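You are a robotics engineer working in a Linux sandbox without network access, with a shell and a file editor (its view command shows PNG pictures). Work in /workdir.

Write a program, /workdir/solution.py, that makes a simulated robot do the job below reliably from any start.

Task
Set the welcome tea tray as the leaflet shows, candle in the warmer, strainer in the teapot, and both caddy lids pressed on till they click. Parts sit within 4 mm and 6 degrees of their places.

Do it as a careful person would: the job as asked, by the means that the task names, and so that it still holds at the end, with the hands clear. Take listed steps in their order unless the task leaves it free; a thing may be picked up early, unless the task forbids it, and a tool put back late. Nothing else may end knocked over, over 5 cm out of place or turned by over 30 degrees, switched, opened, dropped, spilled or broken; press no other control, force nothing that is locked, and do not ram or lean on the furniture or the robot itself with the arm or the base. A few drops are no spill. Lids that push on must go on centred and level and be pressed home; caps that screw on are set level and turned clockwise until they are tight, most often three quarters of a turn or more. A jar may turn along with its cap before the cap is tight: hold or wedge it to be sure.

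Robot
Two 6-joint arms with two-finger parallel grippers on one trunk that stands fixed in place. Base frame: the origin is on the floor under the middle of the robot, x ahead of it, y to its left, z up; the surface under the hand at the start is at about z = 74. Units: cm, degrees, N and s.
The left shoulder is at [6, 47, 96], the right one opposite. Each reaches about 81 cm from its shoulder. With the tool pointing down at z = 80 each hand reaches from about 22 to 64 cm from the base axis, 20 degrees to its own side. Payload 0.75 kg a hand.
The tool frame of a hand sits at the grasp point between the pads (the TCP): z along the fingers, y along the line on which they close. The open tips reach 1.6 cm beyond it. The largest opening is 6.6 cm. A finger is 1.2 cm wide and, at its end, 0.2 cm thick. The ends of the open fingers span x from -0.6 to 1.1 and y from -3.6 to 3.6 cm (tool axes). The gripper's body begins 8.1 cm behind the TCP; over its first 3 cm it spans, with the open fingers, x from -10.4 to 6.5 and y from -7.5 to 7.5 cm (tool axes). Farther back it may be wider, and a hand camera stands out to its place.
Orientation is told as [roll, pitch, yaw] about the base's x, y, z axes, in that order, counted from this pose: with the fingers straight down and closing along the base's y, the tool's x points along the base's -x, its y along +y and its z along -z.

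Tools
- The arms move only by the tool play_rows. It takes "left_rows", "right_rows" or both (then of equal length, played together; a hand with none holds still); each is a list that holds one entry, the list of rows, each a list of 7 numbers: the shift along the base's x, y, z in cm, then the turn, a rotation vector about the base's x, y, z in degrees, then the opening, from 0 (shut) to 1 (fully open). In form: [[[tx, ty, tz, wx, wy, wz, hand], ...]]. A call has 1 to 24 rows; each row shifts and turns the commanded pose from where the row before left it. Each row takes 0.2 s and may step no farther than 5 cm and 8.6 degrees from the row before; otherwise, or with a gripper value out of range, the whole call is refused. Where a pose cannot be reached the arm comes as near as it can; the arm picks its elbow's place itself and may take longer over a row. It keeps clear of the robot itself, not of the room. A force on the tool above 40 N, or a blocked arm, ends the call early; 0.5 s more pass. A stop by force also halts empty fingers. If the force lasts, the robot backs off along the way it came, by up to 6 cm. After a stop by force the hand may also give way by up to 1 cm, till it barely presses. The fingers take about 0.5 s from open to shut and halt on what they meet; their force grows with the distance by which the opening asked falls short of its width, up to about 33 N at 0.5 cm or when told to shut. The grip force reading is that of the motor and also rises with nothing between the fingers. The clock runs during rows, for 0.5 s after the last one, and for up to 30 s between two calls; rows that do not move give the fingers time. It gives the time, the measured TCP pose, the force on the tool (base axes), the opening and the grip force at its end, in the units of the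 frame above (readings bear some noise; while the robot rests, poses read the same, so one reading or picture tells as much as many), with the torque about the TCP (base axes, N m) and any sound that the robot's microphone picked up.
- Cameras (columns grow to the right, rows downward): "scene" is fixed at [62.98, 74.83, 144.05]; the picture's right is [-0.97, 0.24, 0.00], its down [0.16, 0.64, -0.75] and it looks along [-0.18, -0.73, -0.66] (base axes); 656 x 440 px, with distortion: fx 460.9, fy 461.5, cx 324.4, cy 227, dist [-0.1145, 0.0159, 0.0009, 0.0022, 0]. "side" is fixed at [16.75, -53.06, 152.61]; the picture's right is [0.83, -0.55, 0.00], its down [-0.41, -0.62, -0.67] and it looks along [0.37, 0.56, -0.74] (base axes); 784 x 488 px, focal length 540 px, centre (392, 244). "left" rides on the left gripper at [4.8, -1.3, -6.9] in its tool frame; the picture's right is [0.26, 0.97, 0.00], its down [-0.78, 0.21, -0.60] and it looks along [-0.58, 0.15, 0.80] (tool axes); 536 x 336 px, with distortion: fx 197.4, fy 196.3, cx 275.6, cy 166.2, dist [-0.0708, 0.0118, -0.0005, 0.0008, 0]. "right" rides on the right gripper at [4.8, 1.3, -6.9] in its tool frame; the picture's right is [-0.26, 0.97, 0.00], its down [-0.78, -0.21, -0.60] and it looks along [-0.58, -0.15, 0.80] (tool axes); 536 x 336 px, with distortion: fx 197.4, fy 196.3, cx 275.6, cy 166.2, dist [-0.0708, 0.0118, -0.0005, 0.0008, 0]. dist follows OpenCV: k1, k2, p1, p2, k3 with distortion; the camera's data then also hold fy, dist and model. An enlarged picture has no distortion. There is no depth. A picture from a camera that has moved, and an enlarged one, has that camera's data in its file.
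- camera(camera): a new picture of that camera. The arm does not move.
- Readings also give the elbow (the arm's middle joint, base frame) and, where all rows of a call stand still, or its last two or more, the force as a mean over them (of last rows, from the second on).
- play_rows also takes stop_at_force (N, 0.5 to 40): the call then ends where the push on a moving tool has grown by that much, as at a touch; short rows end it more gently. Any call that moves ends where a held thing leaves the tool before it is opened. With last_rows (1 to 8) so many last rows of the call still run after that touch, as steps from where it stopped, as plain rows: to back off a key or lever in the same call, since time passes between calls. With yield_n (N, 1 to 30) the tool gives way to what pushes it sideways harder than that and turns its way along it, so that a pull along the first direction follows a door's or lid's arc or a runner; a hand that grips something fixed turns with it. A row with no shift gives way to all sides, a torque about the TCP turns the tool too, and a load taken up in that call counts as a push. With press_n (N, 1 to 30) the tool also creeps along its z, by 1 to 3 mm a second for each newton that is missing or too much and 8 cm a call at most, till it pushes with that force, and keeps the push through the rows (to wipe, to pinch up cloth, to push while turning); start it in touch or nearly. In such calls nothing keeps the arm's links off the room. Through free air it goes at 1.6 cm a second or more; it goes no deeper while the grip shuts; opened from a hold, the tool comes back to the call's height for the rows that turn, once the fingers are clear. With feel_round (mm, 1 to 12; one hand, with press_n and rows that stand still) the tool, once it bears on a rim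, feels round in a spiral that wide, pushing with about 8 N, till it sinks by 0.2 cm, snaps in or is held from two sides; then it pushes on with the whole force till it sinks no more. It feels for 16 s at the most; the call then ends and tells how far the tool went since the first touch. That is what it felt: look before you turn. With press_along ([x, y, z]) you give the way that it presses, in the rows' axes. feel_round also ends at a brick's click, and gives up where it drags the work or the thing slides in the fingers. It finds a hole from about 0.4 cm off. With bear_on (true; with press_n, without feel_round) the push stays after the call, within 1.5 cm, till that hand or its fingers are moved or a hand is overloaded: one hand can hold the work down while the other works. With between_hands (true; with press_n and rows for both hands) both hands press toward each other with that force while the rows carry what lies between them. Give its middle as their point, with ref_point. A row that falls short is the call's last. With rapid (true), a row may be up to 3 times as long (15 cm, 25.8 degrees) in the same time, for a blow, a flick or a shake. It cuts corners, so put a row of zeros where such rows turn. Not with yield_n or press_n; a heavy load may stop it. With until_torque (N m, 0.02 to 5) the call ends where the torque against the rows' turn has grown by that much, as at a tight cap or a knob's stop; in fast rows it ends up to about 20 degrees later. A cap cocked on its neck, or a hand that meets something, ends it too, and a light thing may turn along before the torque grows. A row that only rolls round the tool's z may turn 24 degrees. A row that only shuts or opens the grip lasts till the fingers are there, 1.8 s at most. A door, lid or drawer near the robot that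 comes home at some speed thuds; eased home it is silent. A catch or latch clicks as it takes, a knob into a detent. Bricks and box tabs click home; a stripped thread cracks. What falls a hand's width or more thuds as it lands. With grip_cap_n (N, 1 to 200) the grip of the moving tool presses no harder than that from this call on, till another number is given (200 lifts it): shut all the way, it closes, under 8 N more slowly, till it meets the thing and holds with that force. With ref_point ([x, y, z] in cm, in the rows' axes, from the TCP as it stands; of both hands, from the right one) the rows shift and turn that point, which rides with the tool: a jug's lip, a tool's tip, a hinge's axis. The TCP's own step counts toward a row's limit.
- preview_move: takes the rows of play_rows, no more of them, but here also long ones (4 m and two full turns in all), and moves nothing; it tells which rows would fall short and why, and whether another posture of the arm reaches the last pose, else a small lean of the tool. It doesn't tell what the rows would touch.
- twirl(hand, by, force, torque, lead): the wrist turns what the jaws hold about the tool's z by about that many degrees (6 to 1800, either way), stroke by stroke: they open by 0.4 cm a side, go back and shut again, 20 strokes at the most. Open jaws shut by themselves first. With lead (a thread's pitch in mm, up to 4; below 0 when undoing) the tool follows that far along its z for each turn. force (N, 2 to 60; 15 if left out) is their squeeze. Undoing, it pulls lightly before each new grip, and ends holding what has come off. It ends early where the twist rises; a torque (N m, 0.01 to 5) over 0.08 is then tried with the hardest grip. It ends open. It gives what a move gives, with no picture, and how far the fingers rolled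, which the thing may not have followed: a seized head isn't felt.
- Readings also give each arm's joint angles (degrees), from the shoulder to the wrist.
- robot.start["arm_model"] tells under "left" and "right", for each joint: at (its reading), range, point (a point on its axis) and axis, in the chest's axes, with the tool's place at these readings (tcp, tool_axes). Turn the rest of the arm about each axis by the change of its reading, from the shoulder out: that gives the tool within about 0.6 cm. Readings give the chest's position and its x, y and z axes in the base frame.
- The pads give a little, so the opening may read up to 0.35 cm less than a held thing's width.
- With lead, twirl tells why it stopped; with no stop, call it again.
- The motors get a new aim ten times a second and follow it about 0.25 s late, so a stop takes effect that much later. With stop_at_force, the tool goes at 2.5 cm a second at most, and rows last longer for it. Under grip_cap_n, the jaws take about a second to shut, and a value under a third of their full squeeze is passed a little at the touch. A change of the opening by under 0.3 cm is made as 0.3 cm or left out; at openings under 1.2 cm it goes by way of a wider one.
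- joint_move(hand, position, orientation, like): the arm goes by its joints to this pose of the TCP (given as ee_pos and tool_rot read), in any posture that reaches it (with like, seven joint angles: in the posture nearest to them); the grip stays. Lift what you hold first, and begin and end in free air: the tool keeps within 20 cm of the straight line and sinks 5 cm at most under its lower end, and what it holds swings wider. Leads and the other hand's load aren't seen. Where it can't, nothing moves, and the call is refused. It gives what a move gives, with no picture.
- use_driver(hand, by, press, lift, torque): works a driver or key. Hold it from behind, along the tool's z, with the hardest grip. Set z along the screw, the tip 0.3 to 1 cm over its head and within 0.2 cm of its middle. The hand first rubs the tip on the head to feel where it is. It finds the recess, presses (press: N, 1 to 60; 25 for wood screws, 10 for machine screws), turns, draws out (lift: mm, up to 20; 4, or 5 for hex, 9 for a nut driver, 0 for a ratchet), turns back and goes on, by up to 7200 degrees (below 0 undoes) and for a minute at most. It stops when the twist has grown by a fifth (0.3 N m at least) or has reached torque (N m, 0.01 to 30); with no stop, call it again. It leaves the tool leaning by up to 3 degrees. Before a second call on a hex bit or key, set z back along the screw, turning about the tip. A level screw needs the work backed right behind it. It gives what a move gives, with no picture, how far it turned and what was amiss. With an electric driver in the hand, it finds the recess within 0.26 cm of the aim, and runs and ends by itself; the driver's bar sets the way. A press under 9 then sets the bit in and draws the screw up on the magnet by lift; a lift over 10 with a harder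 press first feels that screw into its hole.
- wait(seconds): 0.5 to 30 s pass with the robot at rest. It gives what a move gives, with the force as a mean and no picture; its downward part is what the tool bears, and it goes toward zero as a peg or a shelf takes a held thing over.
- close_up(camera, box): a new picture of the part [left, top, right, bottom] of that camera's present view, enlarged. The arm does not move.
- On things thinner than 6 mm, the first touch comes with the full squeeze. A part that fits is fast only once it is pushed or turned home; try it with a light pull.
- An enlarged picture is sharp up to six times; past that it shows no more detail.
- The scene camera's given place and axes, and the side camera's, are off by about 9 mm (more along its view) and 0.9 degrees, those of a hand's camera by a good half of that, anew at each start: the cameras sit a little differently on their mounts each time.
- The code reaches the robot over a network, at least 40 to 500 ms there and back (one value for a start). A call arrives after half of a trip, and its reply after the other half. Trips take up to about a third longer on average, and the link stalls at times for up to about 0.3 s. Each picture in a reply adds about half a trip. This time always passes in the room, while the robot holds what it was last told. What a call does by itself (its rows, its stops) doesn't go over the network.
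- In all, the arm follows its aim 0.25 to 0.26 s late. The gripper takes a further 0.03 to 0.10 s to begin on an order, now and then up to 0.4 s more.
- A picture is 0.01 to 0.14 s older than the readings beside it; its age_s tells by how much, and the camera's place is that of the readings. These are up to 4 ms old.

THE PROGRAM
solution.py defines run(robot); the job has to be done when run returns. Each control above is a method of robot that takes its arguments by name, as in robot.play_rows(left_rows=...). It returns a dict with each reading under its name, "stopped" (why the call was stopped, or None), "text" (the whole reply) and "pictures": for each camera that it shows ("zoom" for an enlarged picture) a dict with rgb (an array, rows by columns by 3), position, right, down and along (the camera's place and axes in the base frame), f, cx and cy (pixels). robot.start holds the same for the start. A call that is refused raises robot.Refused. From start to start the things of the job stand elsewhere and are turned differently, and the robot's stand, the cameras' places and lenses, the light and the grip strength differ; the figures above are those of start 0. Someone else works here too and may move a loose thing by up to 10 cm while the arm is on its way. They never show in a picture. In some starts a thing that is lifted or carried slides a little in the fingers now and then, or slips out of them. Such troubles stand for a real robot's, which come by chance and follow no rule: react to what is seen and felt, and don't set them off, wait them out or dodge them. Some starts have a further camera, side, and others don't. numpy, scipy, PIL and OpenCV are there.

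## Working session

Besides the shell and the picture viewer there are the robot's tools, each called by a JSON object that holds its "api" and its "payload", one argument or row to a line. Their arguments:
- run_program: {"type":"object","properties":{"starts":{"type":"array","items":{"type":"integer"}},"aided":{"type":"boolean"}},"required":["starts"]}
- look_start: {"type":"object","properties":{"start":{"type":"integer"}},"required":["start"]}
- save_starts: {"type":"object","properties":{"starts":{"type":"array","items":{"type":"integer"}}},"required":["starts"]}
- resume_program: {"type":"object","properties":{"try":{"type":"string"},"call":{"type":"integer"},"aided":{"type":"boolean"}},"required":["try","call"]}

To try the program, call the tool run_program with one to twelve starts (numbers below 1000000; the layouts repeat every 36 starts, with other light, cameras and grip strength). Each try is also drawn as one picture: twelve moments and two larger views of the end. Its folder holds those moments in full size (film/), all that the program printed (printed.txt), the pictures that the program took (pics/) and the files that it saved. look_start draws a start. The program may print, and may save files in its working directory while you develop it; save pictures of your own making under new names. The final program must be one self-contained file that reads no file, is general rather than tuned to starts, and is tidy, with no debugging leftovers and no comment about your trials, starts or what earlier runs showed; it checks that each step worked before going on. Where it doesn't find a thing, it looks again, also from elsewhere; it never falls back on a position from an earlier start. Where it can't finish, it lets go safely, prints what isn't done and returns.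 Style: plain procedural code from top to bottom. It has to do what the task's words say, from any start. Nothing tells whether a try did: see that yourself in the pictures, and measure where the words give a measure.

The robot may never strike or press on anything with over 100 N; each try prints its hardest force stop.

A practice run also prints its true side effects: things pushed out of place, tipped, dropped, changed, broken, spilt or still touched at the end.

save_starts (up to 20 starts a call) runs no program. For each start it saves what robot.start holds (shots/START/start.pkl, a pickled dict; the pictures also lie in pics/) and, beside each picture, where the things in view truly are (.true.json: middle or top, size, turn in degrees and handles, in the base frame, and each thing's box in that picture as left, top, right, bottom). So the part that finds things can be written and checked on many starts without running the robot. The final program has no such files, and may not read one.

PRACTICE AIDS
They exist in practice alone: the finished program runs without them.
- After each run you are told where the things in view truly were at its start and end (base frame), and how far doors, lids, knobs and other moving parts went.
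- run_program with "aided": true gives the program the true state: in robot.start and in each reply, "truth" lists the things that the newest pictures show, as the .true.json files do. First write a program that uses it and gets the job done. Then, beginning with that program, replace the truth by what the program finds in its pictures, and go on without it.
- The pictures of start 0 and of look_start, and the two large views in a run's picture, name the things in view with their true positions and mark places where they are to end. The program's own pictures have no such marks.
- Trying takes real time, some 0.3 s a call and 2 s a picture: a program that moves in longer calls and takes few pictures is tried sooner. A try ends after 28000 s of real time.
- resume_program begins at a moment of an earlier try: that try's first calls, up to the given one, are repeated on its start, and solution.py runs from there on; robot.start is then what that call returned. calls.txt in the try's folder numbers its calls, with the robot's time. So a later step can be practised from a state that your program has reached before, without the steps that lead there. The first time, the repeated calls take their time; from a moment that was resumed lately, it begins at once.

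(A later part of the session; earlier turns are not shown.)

```bash
cd /workdir; cat src/g_plan.py src/h_survey.py src/i_looks.py
```

```text
# ------------------------------------------------------------------ planning grips and ways

# How a thing is taken: how far beside its axis (a wall is pinched), the fingertips' height over its foot, its width
# there, the opening on the way, the squeeze, and the hand's greatest tilt.
Grip = collections.namedtuple("Grip", "beside height width opening squeeze tilt")
GRIPS = {"warmer": Grip(4.4, 2.6, 0.37, 2.6, 200, 36), "candle": Grip(0, 0.8, 3.78, 5.2, 15, 42),
         "ring": Grip(3.22, 1.0, 0.25, 2.2, 200, 36), "teapot": Grip(0, 6.85, 6.0, 6.6, 200, 42),
         "strainer": Grip(0, 4.3, 4.92, 6.2, 20, 48), "lid": Grip(0, 1.9, 1.6, 3.4, 25, 48),
         "caddy": Grip(0, 3.4, 4.38, 6.0, 20, 54), "cap": Grip(0, 0.45, 4.7, 6.2, 15, 54),
         "cup": Grip(0, 3.7, 5.75, 6.6, 20, 54), "milk": Grip(0, 1.4, 3.6, 5.0, 7, 54)}
# In the tool frame: the point of the pads that grips, and the corner of the shut fingertips that presses.
PAD, TIP = np.array([0.55, 0, 1.3]), np.array([0.8, 0, 1.6])
PUSHES = (10, 18, 26, 34, 42)
TILTS, AZIMUTHS = np.arange(0, 55, 6.0), np.arange(0, 360, 10.0)
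LET_GO = 0.7
CLUTTER_HEIGHT = 9.0
# The robot's own stand reaches this far ahead and this high.
STAND = (21.0, 85.0)


@functools.cache
def grip_poses(kind):
    """The tool's poses in the thing's frame, by side, tilt and azimuth."""
    grip = GRIPS[kind]
    sides = (1, -1) if grip.beside else (0,)
    side, tilt, azimuth = np.meshgrid(sides, TILTS[TILTS <= grip.tilt], AZIMUTHS, indexing="ij")
    R = rot("z", azimuth) @ rot("y", -tilt) @ DOWN
    height = grip.height + R[..., 2, :] @ (PAD - (FINGER[0, 2], 0, FINGER[0, 0]))
    return pose(R, (side * grip.beside)[..., None] * R[..., 1] + height[..., None] * UP - R @ PAD)


def room(points, things, reach=5.0):
    """How far points are from the table, the stand, the clutter (taller at the back) and these things."""
    ahead, high = points[..., 0], points[..., 2] - TABLE
    clutter = lookup(WORLD["clutter"], (points[..., 1::-1] - AREA[0, ::-1]) / 0.5)
    clutter = np.maximum(clutter, high - CLUTTER_HEIGHT - 2 * (ahead - 75).clip(0))
    stand = np.maximum(ahead - STAND[0], points[..., 2] - STAND[1])
    gaps = np.minimum(np.minimum(high, clutter), np.minimum(stand, reach))
    for thing in things:
        radius, height = extent(thing["kind"])
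        x, y, z = thing["pose"][:3, 3]
        near = (abs(points[..., 0] - x) < radius + reach) & (abs(points[..., 1] - y) < radius + reach)
        near &= points[..., 2] < z + height + reach
        if near.any():
            gap = distance(thing["kind"], apply(inverse(thing["pose"]), points[near]), True)
            gaps[near] = np.minimum(gaps[near], gap)
    return gaps


def finger_points(width):
    corners = finger_sections(np.array([1.6, 1.0, 0.3, -0.4, -1.1, -1.9, -2.7, -3.6, -4.7, -6, -7.2]), width)
    return np.concatenate([corners, (corners + np.roll(corners, 1, 2)) / 2], 2).reshape(-1, 3)


def body_room(hand, tools, things):
    """How far hand and forearm stay from everything at these poses of the tool."""
    elbows = arm_poses(hand, joint_angles(hand, tools))[0]
    wrists = tools[:, :3, 3] - HAND * tools[:, :3, 2]
    forearms = wrists[:, None] + np.linspace(0.15, 1, 6)[:, None] * (elbows - wrists)[:, None]
    balls = np.concatenate([apply(tools, BALLS[:, :3]), forearms], 1)
    return (room(balls, things, 7.0) - np.r_[BALLS[:, 3], [3.5] * 6]).min(1)


def posture_costs(hand, tools):
    """Low where the joints are well within their ranges and the arm is not stretched; infinite out of reach."""
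    q = readings_for(hand, tools)
    spare = (UPPER_ARM + FOREARM) * (1 - np.cos(np.radians(q[..., 2] - BEND).clip(0) / 2))
    limits = np.minimum(q - LOWEST, HIGHEST - q)[..., [1, 3, 4, 5]].min(-1)
    costs = 1.2 / (spare + 0.1) + 3 / np.maximum(limits, 0.1) + (q[..., 3] / 70) ** 2 + (q[..., 5] / 170) ** 2
    return np.where((spare > 0.25) & (limits > 1) & (q[..., 2] < 135), costs, np.inf)


def hold_costs(hand, tools, width, lift, others, own=(), margin=0.04):
    """What these poses of the tool cost, with the fingers so far open, and to be left straight upward."""
    costs = (posture_costs(hand, tools) + posture_costs(hand, raised(tools, lift))) / 2
    able = np.isfinite(costs)
    if able.any():
        points = apply(tools[able], finger_points(width))
        fingers = room(points.reshape(len(points), 2, -1, 3)[:, :, 16:], others, 1.5).min((1, 2))
        tips = room(points.reshape(len(points), 2, -1, 3)[:, :, :16], others, 1.5).min((1, 2))
        body = body_room(hand, tools[able], others + list(own))
        gaps = np.minimum(np.minimum(fingers, tips + 0.15), body / 2 - 0.1)
        costs[able] += np.where(gaps > margin, 0.5 / np.maximum(gaps, 0.04) + 50 * (0.04 - gaps).clip(0), np.inf)
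    return costs


def grip_costs(hand, thing, T, width, lift):
    """What each way of holding the thing costs, were it at the pose T and to be lifted straight from there."""
    tools, others = T @ grip_poses(thing["kind"]), standing(thing, *riders(thing))
    tilts = TILTS[:tools.shape[1], None] / GRIPS[thing["kind"]].tilt
    return hold_costs(hand, tools, width, lift, others, [dict(thing, pose=T)]) + tilts ** 2


def release_width(thing):
    return min(GRIPS[thing["kind"]].width + LET_GO, OPEN)


def free_spots(thing, count=14):
    """Bare places on the table, clear of everything else, where the thing can be set down for a new grip."""
    points = grid(np.array([(WORLD["front"], -38), (72, 38)]), 1.5, TABLE + 1.0).reshape(-1, 3).astype(float)
    flat = [dict(other, pose=raised(other["pose"], TABLE - other["pose"][2, 3])) for other in standing(thing)]
    gaps = np.min([distance(other["kind"], apply(inverse(other["pose"]), points), True) for other in flat], 0)
    gaps = np.minimum(gaps, lookup(WORLD["clutter"], (points[:, 1::-1] - AREA[0, ::-1]) / 0.5))
    gaps = np.minimum(gaps, points[:, 0] - WORLD["front"] - 0.5) - extent(thing["kind"])[0]
    reaches = np.array([np.linalg.norm(points[:, :2] - SHOULDER[hand][:2], axis=1) for hand in HANDS])
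    spots = []
    for reach in (reaches.max(0), reaches[0], reaches[1]):
        worth = np.where(gaps > 0.8, np.minimum(gaps, 4) - np.maximum(reach - 50, 0) / 4, -np.inf)
        for _ in range(count // 3 + 1):
            if np.isfinite(worth.max()):
                best = points[np.argmax(worth)]
                worth[np.linalg.norm(points - best, axis=1) < 4] = -np.inf
                if not any(np.array_equal(best[:2], T[:2, 3]) for T in spots):
                    spots.append(upright(*best[:2]))
    return spots


def best_leg(kind, before, after):
    """The cheapest grip for both ends: its cost and its index at each end. Round things may turn on the way."""
    if kind == "teapot":
        index = np.unravel_index(np.argmin(before + after), before.shape)
        return (before + after)[index], index, index
    sums = before.min(2) + after.min(2)
    index = np.unravel_index(np.argmin(sums), sums.shape)
    return sums[index], index + (before[index].argmin(),), index + (after[index].argmin(),)


def plan_leg(thing, place, rise, detour=False):
    """The next leg of a thing's way to its place: straight there, or to a free spot for a better grip."""
    kind, grip = thing["kind"], GRIPS[thing["kind"]]
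    before = {hand: grip_costs(hand, thing, levelled(thing["pose"]), grip.opening, 2.0) for hand in HANDS}
    after = {hand: grip_costs(hand, thing, place, release_width(thing), rise + 0.5) for hand in HANDS}
    legs = [(*best_leg(kind, before[hand], after[hand] + (np.inf if detour else 0)), hand, place) for hand in HANDS]
    floor = min(before[hand].min() for hand in HANDS) + min(after[hand].min() for hand in HANDS)
    if detour or min(leg[0] for leg in legs) > floor + 5:
        for spot in free_spots(thing):
            between = {hand: grip_costs(hand, thing, spot, grip.opening, 2.0) for hand in HANDS}
            for turn in range(len(AZIMUTHS)) if kind == "teapot" else (0,):
                turned = {hand: np.roll(between[hand], -turn, 2) for hand in HANDS}
                rest = min(best_leg(kind, turned[hand], after[hand])[0] for hand in HANDS) + 2.5
                for hand in HANDS:
                    cost, first, second = best_leg(kind, before[hand], turned[hand])
                    legs.append((cost + (min(rest, 40) if detour else rest), first, second, hand,
                                 spot @ pose(rot("z", AZIMUTHS[turn]))))
    cost, first, second, hand, end = min(legs, key=lambda leg: leg[0])
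    return {"cost": cost, "hand": hand, "grip": grip_poses(kind)[first], "spot": None if end is place else end}


def plan_end(thing, places, rise, any_turn):
    """Which of these places suits the grip on a held thing best, and turned which way. None if none does."""
    turns = pose(rot("z", np.arange(0, 360, 5.0) if any_turn else np.zeros(1)))
    ends = (np.array(places)[:, None] @ turns).reshape(-1, 4, 4)
    costs = hold_costs(thing["hand"], ends @ inverse(thing["grip"]), release_width(thing), rise + 0.5,
                       standing(*riders(thing)), margin=-0.2)
    return ends[costs.argmin()] if np.isfinite(costs.min()) else None


def carried_points(hand):
    """Points on the fingers, and on the underside of what they hold, in the tool's frame."""
    points = [finger_points(max(ARMS[hand]["width"], ARMS[hand]["opening"] * OPEN))[::2]]
    for thing in THINGS.values():
        if thing["held"]:
            radius, height = extent(thing["kind"])
            rings = [(radius, 2.0), (radius / 2, 0)] if thing["kind"] == "teapot" else [(radius, 0), (radius / 2, 0)]
            points += [apply(thing["grip"], circle(0, 0, z, r, 1.2)[0]) for r, z in rings]
    return np.vstack(points)


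def way_over(hand, goal):
    """Straight up, across at the lowest level that is clear, and straight down to the goal."""
    start, points = true_tool(hand), carried_points(hand)
    for level in np.arange(min(start[2, 3], goal[2, 3]), 110, 1.5):
        ends = [raised(T, max(level - T[2, 3], 0)) for T in (start, goal)]
        first, last = (within_reach(hand, T) for T in ends)
        across = np.linspace(first, last, int(abs(last - first).max() / 2) + 2)
        tools = true_tool(hand, across)
        if min(room(apply(tools, points), standing()).min(), body_room(hand, tools, standing()).min()) > 2.4:
            break
    up = straight_way(hand, start, ends[0]) if level > start[2, 3] else []
    down = straight_way(hand, ends[1], goal) if level > goal[2, 3] else []
    return up + list(np.linspace(first, last, 12)[1:]) + down


# ------------------------------------------------------------------ the first look round

# Where a hand looks from: bearing from its shoulder toward the middle, distance, height, tilt, turn.
PARKED = (0, 32, 102, -10, 0)
LOOKOUTS = [(16, 58, 98, 10, 30), (28, 60, 98, 15, -30), (44, 58, 98, 10, 10), (46, 40, 102, -15, -30),
            (30, 42, 100, -10, 50), (20, 33, 100, -15, 0)]
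LAPS = [(0, 0, 0, 0, 0), (-6, -2, -1, 0, -25), (5, -4, -1, -5, 20)]


def lookout(hand, bearing, reach, height, tilt, turn):
    place = SHOULDER[hand] + rot("z", SIDE[hand] * bearing) @ (reach, 0, height - SHOULDER[hand][2])
    return tool_pose(place, SIDE[hand] * (bearing + turn), tilt)


def travel(robot, hand, goal, pace=1.0):
    """Takes a hand over all things to the goal, with the other hand out of its way."""
    for other in HANDS:
        if other != hand and not ARMS[other]["parked"]:
            park(robot, other)
    ARMS[hand]["parked"] = False
    if ARMS[hand]["astray"]:
        rise_by(robot, hand, 3.0)
        go_by_joints(robot, hand, arm_poses(hand, ARMS[hand]["aim"])[1])
    move(robot, hand, way_over(hand, goal), pace)


def park(robot, hand):
    ARMS[hand]["opening"] = 1.0
    move(robot, hand, way_over(hand, lookout(hand, *PARKED)))
    ARMS[hand]["parked"] = True


def walk_round(robot, lap):
    """Takes a picture from each lookout of both hands; each lap from other sides. The arms begin and end parked."""
    views = []
    for hand in HANDS:
        for numbers in np.vstack([np.add(LOOKOUTS, LAPS[lap % len(LAPS)]), PARKED]):
            move(robot, hand, [joint_angles(hand, lookout(hand, *numbers))])
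            views.append(take_view(robot, hand))
    return views


def start_up(robot):
    for store in (THINGS, WORLD, SOUNDS):
        store.clear()
    WORLD["doubt"] = np.eye(24 + 6 * len(KINDS))
    for hand in HANDS:
        ARMS[hand] = {"errors": np.zeros(12), "opening": 1.0, "parked": True}
    for hand in HANDS:
        go_by_joints(robot, hand, lookout(hand, *PARKED))


def calibrate(views):
    """Finds the tray and, from how it shows in the views, the errors of both arms. False if it does not show."""
    for hand in HANDS:
        own = [view for view in views if view["hand"] == hand]
        calibrate_mount(hand, own)
        learn_table_colour(hand, [prepare(view) for view in own])
    spotted = sorted(((spot_tray(view), view) for view in views), key=lambda pair: -pair[0][0])
    T = spotted[0][0][1]
    for tries in (4000, 1000):
        tray = put_on_map("tray", T, 2.0 if tries > 1000 else 0.5)
        for hand in HANDS:
            forget(hand, np.diag(np.r_[OFFSETS, SLACK] ** 2))
        good = {view["hand"] for (score, _), view in spotted if score > 0.25 and agreement(observe(view, tries)) > 0.5}
        T = tray["pose"]
    return len(good) == len(HANDS)


def map_things(views):
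    """Finds the things that are not on the map yet, and refines everything with them."""
    for _ in range(2):
        missing = [name for name in KINDS if name not in THINGS]
        if missing:
            for name, guess in spot_things(views, missing).items():
                put_on_map(name, guess["pose"])
            for view in views:
                observe(view)
    map_clutter(views)


def survey(robot):
    """Calibrates the arms and maps the table, with more laps if something does not show."""
    views = []
    for lap in range(len(LAPS)):
        new = walk_round(robot, lap)
        views += new
        if "clutter" in WORLD or calibrate(views):
            for view in new:
                prepare(view)
            map_things(views)
            if len(THINGS) == len(KINDS):
                break
    for view in views: snapshot(view)  #D
    return "clutter" in WORLD


# ------------------------------------------------------------------ keeping track of things

def look(robot, hand):
    """Takes a picture into the filter. What does not show where the map has it counts as lost."""
    view = prepare(take_view(robot, hand))
    view["found"] = observe(view)
    view["pose"] = camera_pose(view)
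    for name, (share, count) in view["found"].items():
        if share < 0.2 and count >= 40 and (name == "tray" or not things_on(THINGS[name])):
            note("   LOST", name, "%.2f" % share, count)  #D
            THINGS[name]["lost"] = True
    snapshot(view)  #D
    return view


def doubt_of(thing, sideways, upward, tilt):
    return spread(sideways, upward, tilt, 6 if thing["kind"] == "teapot" else 0.01)


def try_pose(views, thing, T, doubt, tries=0):
    """The pose near T that fits the views best, and the share of the thing's edges that show there."""
    kept, thing["pose"] = thing["pose"], T
    share = refit(views, thing, doubt, tries)
    T, thing["pose"] = thing["pose"], kept
    return share, T


def locate(robot, hand, thing):
    """Makes sure that the thing is where the map has it, and corrects small shifts."""
    view = look(robot, hand)
    doubt = doubt_of(thing, 0.5, 0.3, 5) if thing["askew"] else doubt_of(thing, 0.5, 0.02, 0.1)
    share, T = try_pose([view], thing, thing["pose"], doubt, 600)
    step = difference(T, thing["pose"])
    note("   locate %.2f" % share, step)  #D
    thing["lost"] = share < 0.4
    if thing["lost"]:
        raise Trouble(f"the {thing['name']} is not where it was")
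    if np.linalg.norm(step[:3]) > 0.2 or np.linalg.norm(step[3:]) > 2:
        thing["pose"] = T
        forget(thing["name"], doubt / 6)
        observe(view)


def look_in_hand(robot, thing):
    """Finds how the held thing sits in the fingers. Gives the step by which it has slid."""
    view = look(robot, thing["hand"])
    tool = true_tool(thing["hand"], view["q"])
    T, R = tool @ thing["grip"], tool[:3, :3]
    J = np.block([[R, np.radians(np.cross(R.T, T[:3, 3] - apply(tool, PAD)).T)], [np.zeros((3, 3)), R]])
    share, seen = try_pose([view], thing, T, J @ np.diag(np.square([0.2, 0.06, 0.2, 2.5, 4, 2.5])) @ J.T, 400)
    if share < 0.6:
        wide = try_pose([view], thing, T, J @ np.diag(np.square([0.5, 0.1, 0.5, 5, 14, 7])) @ J.T, 3000)
        share, seen = wide if wide[0] > share + 0.05 else (share, seen)
    step = difference(inverse(tool) @ seen, thing["grip"])
    note("   in hand %.2f" % share, step)  #D
    if share < 0.4:
        raise Trouble(f"the {thing['name']} does not show in the hand")
    thing.update(grip=inverse(tool) @ seen, pose=seen)
    return step


def sits_right(thing, T, place):
    step = difference(T, place_of(place))
    turned = thing["kind"] == "teapot" and abs(step[5]) > 3.5
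    return np.hypot(*step[:2]) < 0.3 and abs(step[2]) < 0.3 and lean(T) < 3.5 and not turned


def enter(thing, T, level):
    """Puts a thing on the map as it was seen, with what rides on it, and notes whether it is in its place."""
    seat = thing["seat"]
    if seat and sits_right(thing, T, seat):
        T = pose(levelled(T)[:3, :3], (*T[:2, 3], place_of(seat)[2, 3] - CLICK * thing["clicked"]))
        put_on_map(thing["name"], T, 0.07, 0.02, 0.1, SEATS[seat][0])
    else:
        thing.update(seat=None, clicked=False)
        put_on_map(thing["name"], T, 0.3, *((0.01, 0.05) if level else (0.25, 3.0)), beside="tray")
    for rider in riders(thing):
        enter(rider, place_of(rider["seat"]), True)


def viewpoints(hand, point, height=27.0):
    """Poses from which the hand's camera looks down on a point of the table, from three sides."""
    for turn in (0, 35, -35):
        tilts = np.arange(-20, 41, 10.0)
        tools = tool_pose(np.zeros(3), heading(point - SHOULDER[hand]) + turn, tilts)
        cameras = tools @ ARMS[hand]["mount"]
        tools[:, :3, 3] = (*point[:2], TABLE) + height * cameras[:, :3, 2] / cameras[:, 2:3, 2] - cameras[:, :3, 3]
        costs = np.where(tools[:, 0, 3] > STAND[0], hold_costs(hand, tools, OPEN, 1.0, standing()) + tilts / 8, np.inf)
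        if np.isfinite(costs.min()):
            yield tools[costs.argmin()]


def hand_for(point):
    """The hand that holds something, else the one that is nearer to the point."""
    if held_thing():
        return held_thing()["hand"]
    return min(HANDS, key=lambda hand: np.linalg.norm(point - SHOULDER[hand]) + 10 * ARMS[hand]["parked"])


def recognise(views, thing, area):
    """Looks for a lost thing: where it was, on the table, or askew on something else. True if it shows."""
    name = thing["name"]
    guesses = [spot_things(views, [name], area, floor).get(name) for floor in (TABLE, TABLE + TRAY_DECK)]
    best = (0.5, None, True)
    for guess in [thing] + [guess for guess in guesses if guess]:
        T = guess["pose"]
        seen = sorted(views, key=lambda view: -len(outline(view, guess, standing(thing), 8.0)[0]))[:3]
        stays = guess is thing and thing["seat"] is not None
        if stays or abs(T[2, 3] - TABLE) < 0.1:
            share, level = try_pose(seen, thing, T, doubt_of(thing, 0.1 if stays else 0.4, 0.02, 0.1), 500)
            best = max(best, (share + 0.15 * stays, level, True), key=lambda fit: fit[0])
            note("   recognise level %.2f" % share, level[:3, 3], stays)  #D
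        share, askew = try_pose(seen, thing, T, doubt_of(thing, 0.6, 0.5, 9), 1500)
        note("   recognise askew %.2f" % share, askew[:3, 3], "lean %.0f" % lean(askew))  #D
        best = max(best, (share - 0.08, askew, False), key=lambda fit: fit[0])
    if best[1] is None:
        return False
    seat = thing["seat"]
    enter(thing, *best[1:])
    if seat and not thing["seat"] and SEATS[seat][0] != "tray":
        THINGS[SEATS[seat][0]]["lost"] = True
    return True


def recognise_tray(views):
    """Looks for the tray, with all that sits on it, round where it was. True if it shows."""
    tray, view = THINGS["tray"], views[-1]
    group = [tray] + [thing for thing in standing() if thing["seat"]]
    kept = [thing["pose"] for thing in group]
    spotted = spot_tray(view)[1]
    if spotted[:, 0] @ kept[0][:, 0] < 0:
        spotted = spotted @ upright(0, 0, 0, 180)
    for T, doubts in ((kept[0], [0.3]), (spotted, [2.0, 0.6]), (kept[0], [5.0, 2.0, 0.6])):
        for sideways in doubts + [0.2]:
            for thing, before in zip(group, kept):
                thing["pose"] = T @ inverse(kept[0]) @ before
            search(view, tray, group, list(THINGS.values()), spread(sideways, 0.01, 0.01, 3 * sideways), 4000)
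            T = tray["pose"]
        share, T = try_pose([view], tray, T, spread(0.3, 0.02, 0.05, 1.0))
        note("   recognise tray %.2f" % share, difference(T, kept[0]))  #D
        if share > 0.5:
            for thing, before in zip(group, kept):
                put_on_map(thing["name"], T @ inverse(kept[0]) @ before, 0.2 if thing is tray else 0.07, beside="tray")
            return True
    for thing, before in zip(group, kept):
        thing["pose"] = before
    return False


def find_again(robot, thing):
    """Looks for a lost thing from three sides, then over the whole table. What does not show leaves the map."""
    point, views = thing["pose"][:3, 3], []
    hand = hand_for(point)
    area = np.clip(point[:2] + [(-16, -16), (16, 16)], *AREA)
    note("find", thing["name"], hand, point)  #D
    if not held_thing():
        ARMS[hand]["opening"] = 1.0
    for T in viewpoints(hand, point, 33.0 if held_thing() else 27.0):
        travel(robot, hand, T)
        views.append(look(robot, hand))
        if recognise_tray(views) if thing["kind"] == "tray" else recognise(views, thing, area):
            observe(views[-1])
            return
    if thing["kind"] == "tray":
        raise Trouble("the tray does not show")
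    for lap in range(2):
        park(robot, hand)
        for view in walk_round(robot, lap):
            observe(prepare(view))
            views.append(dict(view, pose=camera_pose(view)))
        if recognise(views, thing, AREA):
            return
    for other in things_on(thing):
        other.update(seat=None, lost=True)
    del THINGS[thing["name"]]
```

```bash
cd /workdir; cat src/j_hands.py src/k_task.py devtail.py build.py
```

```text
# ------------------------------------------------------------------ taking, setting down and pressing

def clearance(thing):
    """How far the fingertips have to rise from their grip to be over the thing."""
    return extent(thing["kind"])[1] - GRIPS[thing["kind"]].height


def take(robot, leg):
    """Takes a thing as planned and lifts it."""
    thing, hand, grip = leg["thing"], leg["hand"], leg["grip"]
    rule = GRIPS[thing["kind"]]
    ARMS[hand]["opening"] = rule.opening / OPEN
    travel(robot, hand, raised(levelled(thing["pose"]) @ grip, clearance(thing) + 2.5))
    locate(robot, hand, thing)
    steer(robot, hand, raised(thing["pose"] @ grip, clearance(thing) + 0.5), PAD, 0.17, 0.35, 3)
    steer(robot, hand, thing["pose"] @ grip, PAD, 0.25, 0.25, 2)
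    locate(robot, hand, thing)
    miss = steer(robot, hand, thing["pose"] @ grip, PAD, 0.22, 0.17, 3)
    if np.linalg.norm(miss) > 0.6:
        raise Trouble(f"the hand does not get at the {thing['name']}")
    held = inverse(true_tool(hand)) @ thing["pose"]
    SOUNDS.clear()
    set_fingers(robot, hand, 0, rule.squeeze)
    width = ARMS[hand]["width"]
    note("   grip miss", miss, "width", width)  #D
    if not max(rule.width - 0.65, 0.06) < width < rule.width + 0.4:
        set_fingers(robot, hand, rule.opening)
        thing["lost"] = True
        raise Trouble(f"the grip on the {thing['name']} failed")
    # The fingers centre the thing between them as they shut.
    held[1, 3] = inverse(grip)[1, 3] + (held[1, :3] - inverse(grip)[1, :3]) @ -apply(grip, PAD)
    depth = SEATS[thing["seat"]][2] if thing["seat"] else 0.0
    thing.update(grip=held, held=True, hand=hand, width=width, seat=None, goal=leg["place"], spot=leg["spot"], stalls=0)
    for rider in riders(thing):
        rider["lost"] = True
    rise_by(robot, hand, depth + 2.0, 0.4)


def destination(thing):
    """Where the held thing goes: the name of its place, or None for a spot on the table, and its pose there."""
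    goal, any_turn = thing["goal"], thing["kind"] != "teapot"
    if thing["spot"] is not None:
        end = plan_end(thing, [thing["spot"]], 0.0, any_turn)
        if end is not None:
            return None, end
    elif thing["stalls"] < 3:
        end = plan_end(thing, [place_of(goal)], SEATS[goal][2], any_turn)
        if end is not None:
            return goal, end
    spots = free_spots(thing)
    end = plan_end(thing, spots, 0.0, True) if spots else None
    if end is None:
        raise Trouble(f"there is no room for the {thing['name']}")
    return None, end


def lower(robot, thing, end, rise, aside):
    """Brings the foot of the held thing over its end, and lowers it till it is down or bears on the rim."""
    hand, foot = thing["hand"], thing["grip"][:3, 3]
    end = nudged(end, np.r_[aside, 0, 0, 0, 0])
    goal = end @ inverse(thing["grip"])
    for _ in range(4):
        miss = difference(true_tool(hand) @ thing["grip"], end)
        aligned = np.hypot(*miss[:2]) < (0.08 if rise else 0.3) and np.linalg.norm(miss[3:]) < 2.4
        if miss[2] < rise - 0.3 or aligned and miss[2] < rise + 1.0:
            break
        move(robot, hand, way_to(hand, raised(goal, rise + 0.45), foot), 0.5)
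    for height in ([rise - 0.9] if rise > 1 else []) + [-0.15, -0.45]:
        move(robot, hand, way_to(hand, raised(goal, height), foot), 0.3, free=False)
        left = apply(true_tool(hand), foot) - end[:3, 3]
        note("   lower from", miss[:3], "to %.2f" % height, "left", left)  #D
        if left[2] < 0.15 or rise and left[2] > rise - 0.15:
            break


def is_down(thing, end, rise):
    """Whether the whole foot of the held thing is below the rim."""
    step = difference(thing["pose"], end)
    highest = step[2] + section(thing["kind"])[1, 0] * np.sin(np.radians(lean(thing["pose"])))
    note("   down?", step[:3], "highest %.2f" % highest, "lean %.1f" % lean(thing["pose"]))  #D
    return step[2] < 0.35 and (not rise or highest < rise - 0.1 and np.hypot(*step[:2]) < 0.4)


def let_go(robot, thing, place):
    """Opens the fingers, rises, and sees whether the thing stands as it should."""
    hand, wide = thing["hand"], GRIPS[thing["kind"]].opening
    tool = true_tool(hand)
    T, roomy = tool @ thing["grip"], room(apply(tool, finger_points(wide)), standing(*riders(thing))).min() > 0.15
    set_fingers(robot, hand, wide if roomy else release_width(thing))
    thing.update(pose=T, held=False, lost=True, seat=place)
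    note("   sprang", apply(inverse(tool) @ true_tool(hand), PAD) - PAD, roomy)  #D
    if abs(apply(inverse(tool) @ true_tool(hand), PAD)[1]) > 0.2:
        steer(robot, hand, tool, PAD, 0.2, 0.5, 2)
    move(robot, hand, straight_way(hand, true_tool(hand), raised(tool, clearance(thing) + 2.5)), 0.5)
    view = look(robot, hand)
    foot = place_of(place)[:3, 3] if place else (*T[:2, 3], TABLE)
    share, level = try_pose([view], thing, pose(levelled(T)[:3, :3], foot), doubt_of(thing, 0.1 if place else 0.3, 0.05, 0.4), 300)
    other, askew = try_pose([view], thing, T, doubt_of(thing, 0.3, 0.3, 5), 1500)
    note("   let go level %.2f" % share, level[:3, 3] - foot, "askew %.2f" % other, askew[:3, 3] - foot, "lean %.1f" % lean(askew), "turn %.1f" % (difference(level, place_of(place))[5] if place == "teapot" else 0))  #D
    if max(share, other) > 0.4:
        enter(thing, *((level, True) if share > other - 0.12 else (askew, False)))
        observe(view)
    note("   seat", thing["seat"], "lost", thing["lost"])  #D


def set_down(robot, thing):
    """Carries the held thing to its destination and sets it down. It stays in the hand if that needs a new plan."""
    hand = thing["hand"]
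    place, end = destination(thing)
    rise, turn = (SEATS[place][2], inverse(place_of(place)) @ end) if place else (0.0, None)
    note("  set down", thing["name"], place, end[:3, 3])  #D
    travel(robot, hand, raised(end, rise + 2.0) @ inverse(thing["grip"]), 0.8)
    slid = look_in_hand(robot, thing)
    if place and THINGS["tray"]["lost"] or np.linalg.norm(slid[3:]) > 7:
        return
    if place:
        end = place_of(place) @ turn
        steer(robot, hand, raised(end, rise + 0.8) @ inverse(thing["grip"]), thing["grip"][:3, 3], 0.2, 0.3, 1)
        look_in_hand(robot, thing)
    # A foot that bears on a rim slides away from the shoulder, so it is aimed a little short.
    inward = unit((SHOULDER[hand] - end[:3, 3])[:2])
    for attempt in range(3):
        end = place_of(place) @ turn if place else end
        aside = 0.04 * inward + 0.1 * thing["stalls"] ** 0.5 * rot("z", 120 * attempt + 60 * thing["stalls"])[:2, :2] @ inward
        lower(robot, thing, end, rise, aside)
        look_in_hand(robot, thing)
        if is_down(thing, place_of(place) if place else end, rise):
            let_go(robot, thing, place)
            return
        rise_by(robot, hand, max(end[2, 3] + rise + 0.6 - thing["pose"][2, 3], 0.4))
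    thing["stalls"] += 1


def heard_click():
    return any(word in sound for sound in SOUNDS for word in ("snap", "click"))


def press_home(robot, cap):
    """Presses on the middle of a caddy's lid with the shut fingertips, harder and harder, till it clicks."""
    R = grip_poses("cap")[..., :3, :3]
    tools = pose(R, apply(cap["pose"], UP * extent("cap")[1]) - R @ TIP)
    costs = np.array([hold_costs(hand, tools, 0.0, 2.5, standing(cap, THINGS[SEATS[cap["seat"]][0]]))
                      + (TILTS[:, None] / 25) ** 2 + ARMS[hand]["parked"]
                      + 3 * (readings_for(hand, tools)[..., 1] - HIGHEST[1] + 7).clip(0) for hand in HANDS])
    best = np.unravel_index(costs.argmin(), costs.shape)
    hand, turned = HANDS[best[0]], R[best[1:]]
    if not np.isfinite(costs[best]):
        raise Trouble(f"no hand gets at the {cap['name']}")
    note("press", cap["name"], hand, "tilt", TILTS[best[2]], "cost %.1f" % costs[best])  #D
    travel(robot, hand, raised(tools[best[1:]], 2.5))
    locate(robot, hand, cap)
    set_fingers(robot, hand, 0, 10)
    goal = pose(turned, apply(cap["pose"], UP * extent("cap")[1]) - turned @ TIP)
    steer(robot, hand, raised(goal, 0.5), TIP, 0.2, 0.3, 3)
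    move(robot, hand, way_to(hand, raised(goal, -0.25), TIP), 0.3, free=False)
    aim, q = ARMS[hand]["aim"], ARMS[hand]["q"]
    for force in PUSHES:
        reply = aim_through(robot, hand, [np.minimum(aim + push_offsets(hand, q, TIP, force), HIGHEST)], 0.3)
        drift = apply(true_tool(hand), TIP) - apply(goal, TIP)
        note("   push", force, reply[hand + "_contact_force"], "drift", drift, "dq", ARMS[hand]["q"] - q, SOUNDS)  #D
        if heard_click() or np.hypot(*drift[:2]) > 1.1:
            break
    aim_through(robot, hand, [aim], 0.5)
    rise_by(robot, hand, 3.0)


def recover(robot):
    """After trouble: notes whether a held thing is gone, and lifts the hands off the work."""
    take_readings(robot.wait(seconds=0.5))
    thing = held_thing()
    if thing:
        hand = thing["hand"]
        thing["stalls"] += 1
        if ARMS[hand]["width"] < max(thing["width"] - 0.8, 0.06):
            T = true_tool(hand) @ thing["grip"]
            thing.update(pose=upright(*T[:2, 3], yaw=heading(T[:, 0])), held=False, lost=True)
            ARMS[hand]["opening"] = GRIPS[thing["kind"]].opening / OPEN
    for hand in HANDS:
        if not ARMS[hand]["parked"] and true_tool(hand)[2, 3] < 95:
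            rise_by(robot, hand, 4.0)


# ------------------------------------------------------------------ the job

# The leaflet's steps, by the places that they fill.
STEPS = [["warmer"], ["candle"], ["ring"], ["teapot"], ["strainer"], ["lid"], ["green", "red"], ["cap 1", "cap 2"],
         ["cup 1", "cup 2"], ["milk 1", "milk 2"]]
MOST_TRIES = 8


def open_places():
    return [place for step in STEPS for place in step if not seated_in(place)]


def fitting(place):
    """The loose things that belong in this place."""
    twins = KINDS[place] in ("cap", "cup", "milk")
    return [thing for thing in standing() if not thing["seat"]
            and (thing["kind"] == KINDS[place] if twins else thing["name"] == place)]


def ready(place):
    """Whether all is done that has to be done before this place is filled."""
    support = SEATS[place][0]
    return support == "tray" or bool(seated_in(support)) and (place != "ring" or bool(seated_in("candle")))


def leg_for(thing, place, detour=False):
    return dict(plan_leg(thing, place_of(place), SEATS[place][2], detour), thing=thing, place=place)


def leg_aside(thing):
    """A leg that takes a thing, or first what lies on it, to a free spot."""
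    above = [other for other in things_on(thing) if not any(other is rider for rider in riders(thing))]
    return leg_aside(above[0]) if above else leg_for(thing, thing["name"], True)


def cheapest_leg(place):
    legs = [leg_aside(thing) if len(things_on(thing)) > len(riders(thing)) else leg_for(thing, place)
            for thing in fitting(place)]
    return min(legs, key=lambda leg: leg["cost"], default={"cost": np.inf})


def access(thing, T, width):
    return min(grip_costs(hand, thing, T, width, 2.0).min() for hand in HANDS)


def prospects(things, places):
    """How hard it is to get at these things where they stand, and at these places."""
    return np.array([access(thing, levelled(thing["pose"]), GRIPS[thing["kind"]].opening) for thing in things]
                    + [access(fitting(place)[0], place_of(place), release_width(fitting(place)[0])) for place in places])


def look_ahead(leg):
    """The leg that has to come first because this one would shut off a thing or a place; else this leg."""
    thing, end = leg["thing"], place_of(leg["place"])
    step = next(step for step in STEPS if leg["place"] in step)
    things = [other for other in standing(thing) if other["kind"] != "tray" and not other["seat"]
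              and np.linalg.norm((other["pose"] - end)[:2, 3]) < 28]
    places = [place for place in open_places() if place != leg["place"] and fitting(place)
              and place not in ("ring", "teapot", "strainer", "lid")]
    before = prospects(things, places)
    kept, thing["pose"] = thing["pose"], end
    after = prospects(things, places)
    thing["pose"] = kept
    for item, now, then in zip(things + places, before, after):
        first = None
        if isinstance(item, dict):
            if then > max(11, now + 4) and not item.get("moved aside"):
                first, item["moved aside"] = leg_aside(item), True
        elif then > (now + 0.7 if item in step else max(25, now + 8)):
            first = cheapest_leg(item if ready(item) or item == "candle" else SEATS[item][0])
        if first and np.isfinite(first["cost"]):
            note("   first", item["name"] if isinstance(item, dict) else "place " + item, "%.1f -> %.1f" % (now, then))  #D
            return first
    return leg


def make_way(place):
    """A leg that takes a loose thing aside, if that lets a hand at what belongs in this place."""
    for thing in fitting(place):
        for other in standing(thing):
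            if other["kind"] != "tray" and not other["seat"] and np.linalg.norm((other["pose"] - thing["pose"])[:2, 3]) < 22:
                other["held"] = True
                helps = np.isfinite(leg_for(thing, place)["cost"])
                other["held"] = False
                if helps and np.isfinite(leg_aside(other)["cost"]):
                    return leg_aside(other)
    return {"cost": np.inf}


def next_leg(tries):
    """The next thing to carry, in the leaflet's order. None if nothing more can be done."""
    for place in open_places():
        if ready(place) and tries[place] < MOST_TRIES:
            leg = cheapest_leg(place)
            if not np.isfinite(leg["cost"]):
                leg = make_way(place)
            elif leg["spot"] is None:
                leg = look_ahead(leg)
            if np.isfinite(leg["cost"]):
                tries[leg["place"]] += 1
                return leg
    return None


def inspect(robot):
    """Looks at both ends of the tray once more. False if something is in doubt."""
    for x in (7.0, -8.0):
        point = apply(THINGS["tray"]["pose"], np.array([x, 0, 0]))
        hand = hand_for(point)
        ARMS[hand]["opening"] = 1.0
        for T in viewpoints(hand, point, 27.0 if x > 0 else 33.0):
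            travel(robot, hand, T)
            view = look(robot, hand)
            note("inspect", {name: (round(share, 2), count) for name, (share, count) in view["found"].items()})  #D
            teapot = seated_in("teapot")
            if teapot and x < 0:
                share, T = try_pose([view], teapot, teapot["pose"], doubt_of(teapot, 0.1, 0.02, 0.1), 500)
                note("   teapot %.2f" % share, difference(T, place_of("teapot")))  #D
                teapot["lost"] |= share > 0.5 and not sits_right(teapot, T, "teapot")
            break
    return not any(thing["lost"] for thing in THINGS.values())


def advance(robot, tries):
    """Does the next thing that is called for. False when there is none."""
    held = held_thing()
    lost = [thing for thing in THINGS.values() if thing["lost"] and (thing["kind"] == "tray" or not held)]
    caps = [thing for thing in THINGS.values() if thing["kind"] == "cap" and thing["seat"] and not thing["clicked"]
            and tries["press", thing["name"]] < 4]
    if lost:
        find_again(robot, lost[0])
    elif held:
        set_down(robot, held)
    elif caps and heard_click():
        caps[0]["clicked"] = True
        enter(caps[0], caps[0]["pose"], True)
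        SOUNDS.clear()
    elif caps:
        tries["press", caps[0]["name"]] += 1
        press_home(robot, caps[0])
    else:
        leg = next_leg(tries)
        if leg is None:
            tries["inspect"] += 1
            return tries["inspect"] < 4 and not inspect(robot)
        note(leg["thing"]["name"], "->", leg["place"], leg["hand"], "cost %.1f" % leg["cost"], "tilt %.0f" % (180 - lean(leg["grip"])), "spot", leg["spot"] is not None)  #D
        take(robot, leg)
    return True


def finish(robot):
    """Puts down what is still in the hand, takes the hands away and tells what is not done."""
    thing = held_thing()
    if thing:
        thing.update(spot=None, stalls=3)
        end = destination(thing)[1]
        travel(robot, thing["hand"], raised(end, 2.0) @ inverse(thing["grip"]), 0.8)
        lower(robot, thing, end, 0.0, np.zeros(2))
        let_go(robot, thing, None)
    for hand in HANDS:
        if not ARMS[hand]["parked"]:
            park(robot, hand)


def run(robot):
    start_up(robot)
    if not survey(robot):
        print("Nothing is done: the tray was not found.")
        return
    tries, troubled = collections.Counter(), False
    for _ in range(160):
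        try:
            if troubled:
                troubled = False
                recover(robot)
            elif not advance(robot, tries) or held_thing() and held_thing()["stalls"] > 6:
                break
        except (Trouble, robot.Refused) as trouble:
            print(trouble)
            note("TROUBLE", trouble)  #D
            troubled = True
    try:
        finish(robot)
    except (Trouble, robot.Refused) as trouble:
        print(trouble)
    undone = [f"{place} in its place" for place in open_places()]
    undone += [f"{thing['name']} clicked" for thing in THINGS.values() if thing["kind"] == "cap" and not thing["clicked"]]
    print("Not done: " + ", ".join(undone) if undone else "The tray is set.")
    note("END", undone)  #D
import pickle, time
np.set_printoptions(precision=2,suppress=True,linewidth=200,floatmode="fixed")
DEV={"calls":0,"truth":None,"t":0,"snaps":[],"moves":[],"log":None,"t0":time.time()}
NAMES={'welcome tea tray':'tray','teapot warmer':'warmer','warmer candle':'candle','steel warmer ring':'ring','green teapot':'teapot','tea strainer':'strainer','teapot lid':'lid','white tea cup':'cup','milk portion':'milk','green tea caddy':'caddy','red tea caddy':'caddy','caddy lid':'cap'}
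def note(*a):
    if DEV["log"] is None: DEV["log"]=open("log.txt","w")
    DEV["log"].write("%d|"%DEV["calls"]+" ".join(map(str,a))+"\n"); DEV["log"].flush()
def snapshot(view):
    with open("snaps.pkl","ab") as f:
        pickle.dump(dict(call=view["call"],hand=view["hand"],pose=view["pose"],q=view["q"],read=view["read"],tool=view["tool"],found=view.get("found"),truth=view["truth"],
            arm={k:v for k,v in ARMS[view["hand"]].items()},things={n:dict(t) for n,t in THINGS.items()},
            world=dict(WORLD) if view.get("found") is not None else None,arms={h:dict(a) for h,a in ARMS.items()}),f)
class Spy:
    def __init__(self,robot): self.robot,self.Refused,self.start=robot,robot.Refused,robot.start
    def __getattr__(self,name):
        def call(**k):
            r=getattr(self.robot,name)(**k); DEV["calls"]+=1
            if name=="camera": DEV["truth"]=r.get("truth")
            else:
                extra=[l for l in r["text"].split("\n") if l and not l.startswith(("left","right","chest","t:"))]
                if extra or r["stopped"]: note("      >>",r["stopped"],extra)
                with open("moves.pkl","ab") as f: pickle.dump(dict(call=DEV["calls"],name=name,k=k,aims={h:a.get("aim") for h,a in ARMS.items()},r={a:b for a,b in r.items() if a not in("text","pictures","truth")}),f)
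            return r
        return call
_take_view=take_view
def take_view(robot,hand):
    v=_take_view(robot,hand); v["call"]=DEV["calls"]; v["truth"]=DEV["truth"]; return v
_run=run
def run(robot):
    try: _run(Spy(robot))
    except Exception:
        import traceback; note(traceback.format_exc()); raise
    finally: note("real %.0f cpu %.0f"%(time.time()-DEV["t0"],time.process_time()))
import glob,sys
parts=[open(f).read() for f in sorted(glob.glob('/workdir/src/[a-y]_*.py'))]
s=''.join(parts)
for extra in sys.argv[1:]: s+='\n\n'+open(extra).read()
open('/workdir/solution.py','w').write(s); compile(s,'solution.py','exec'); print(len(s.split('\n')),'lines')
```

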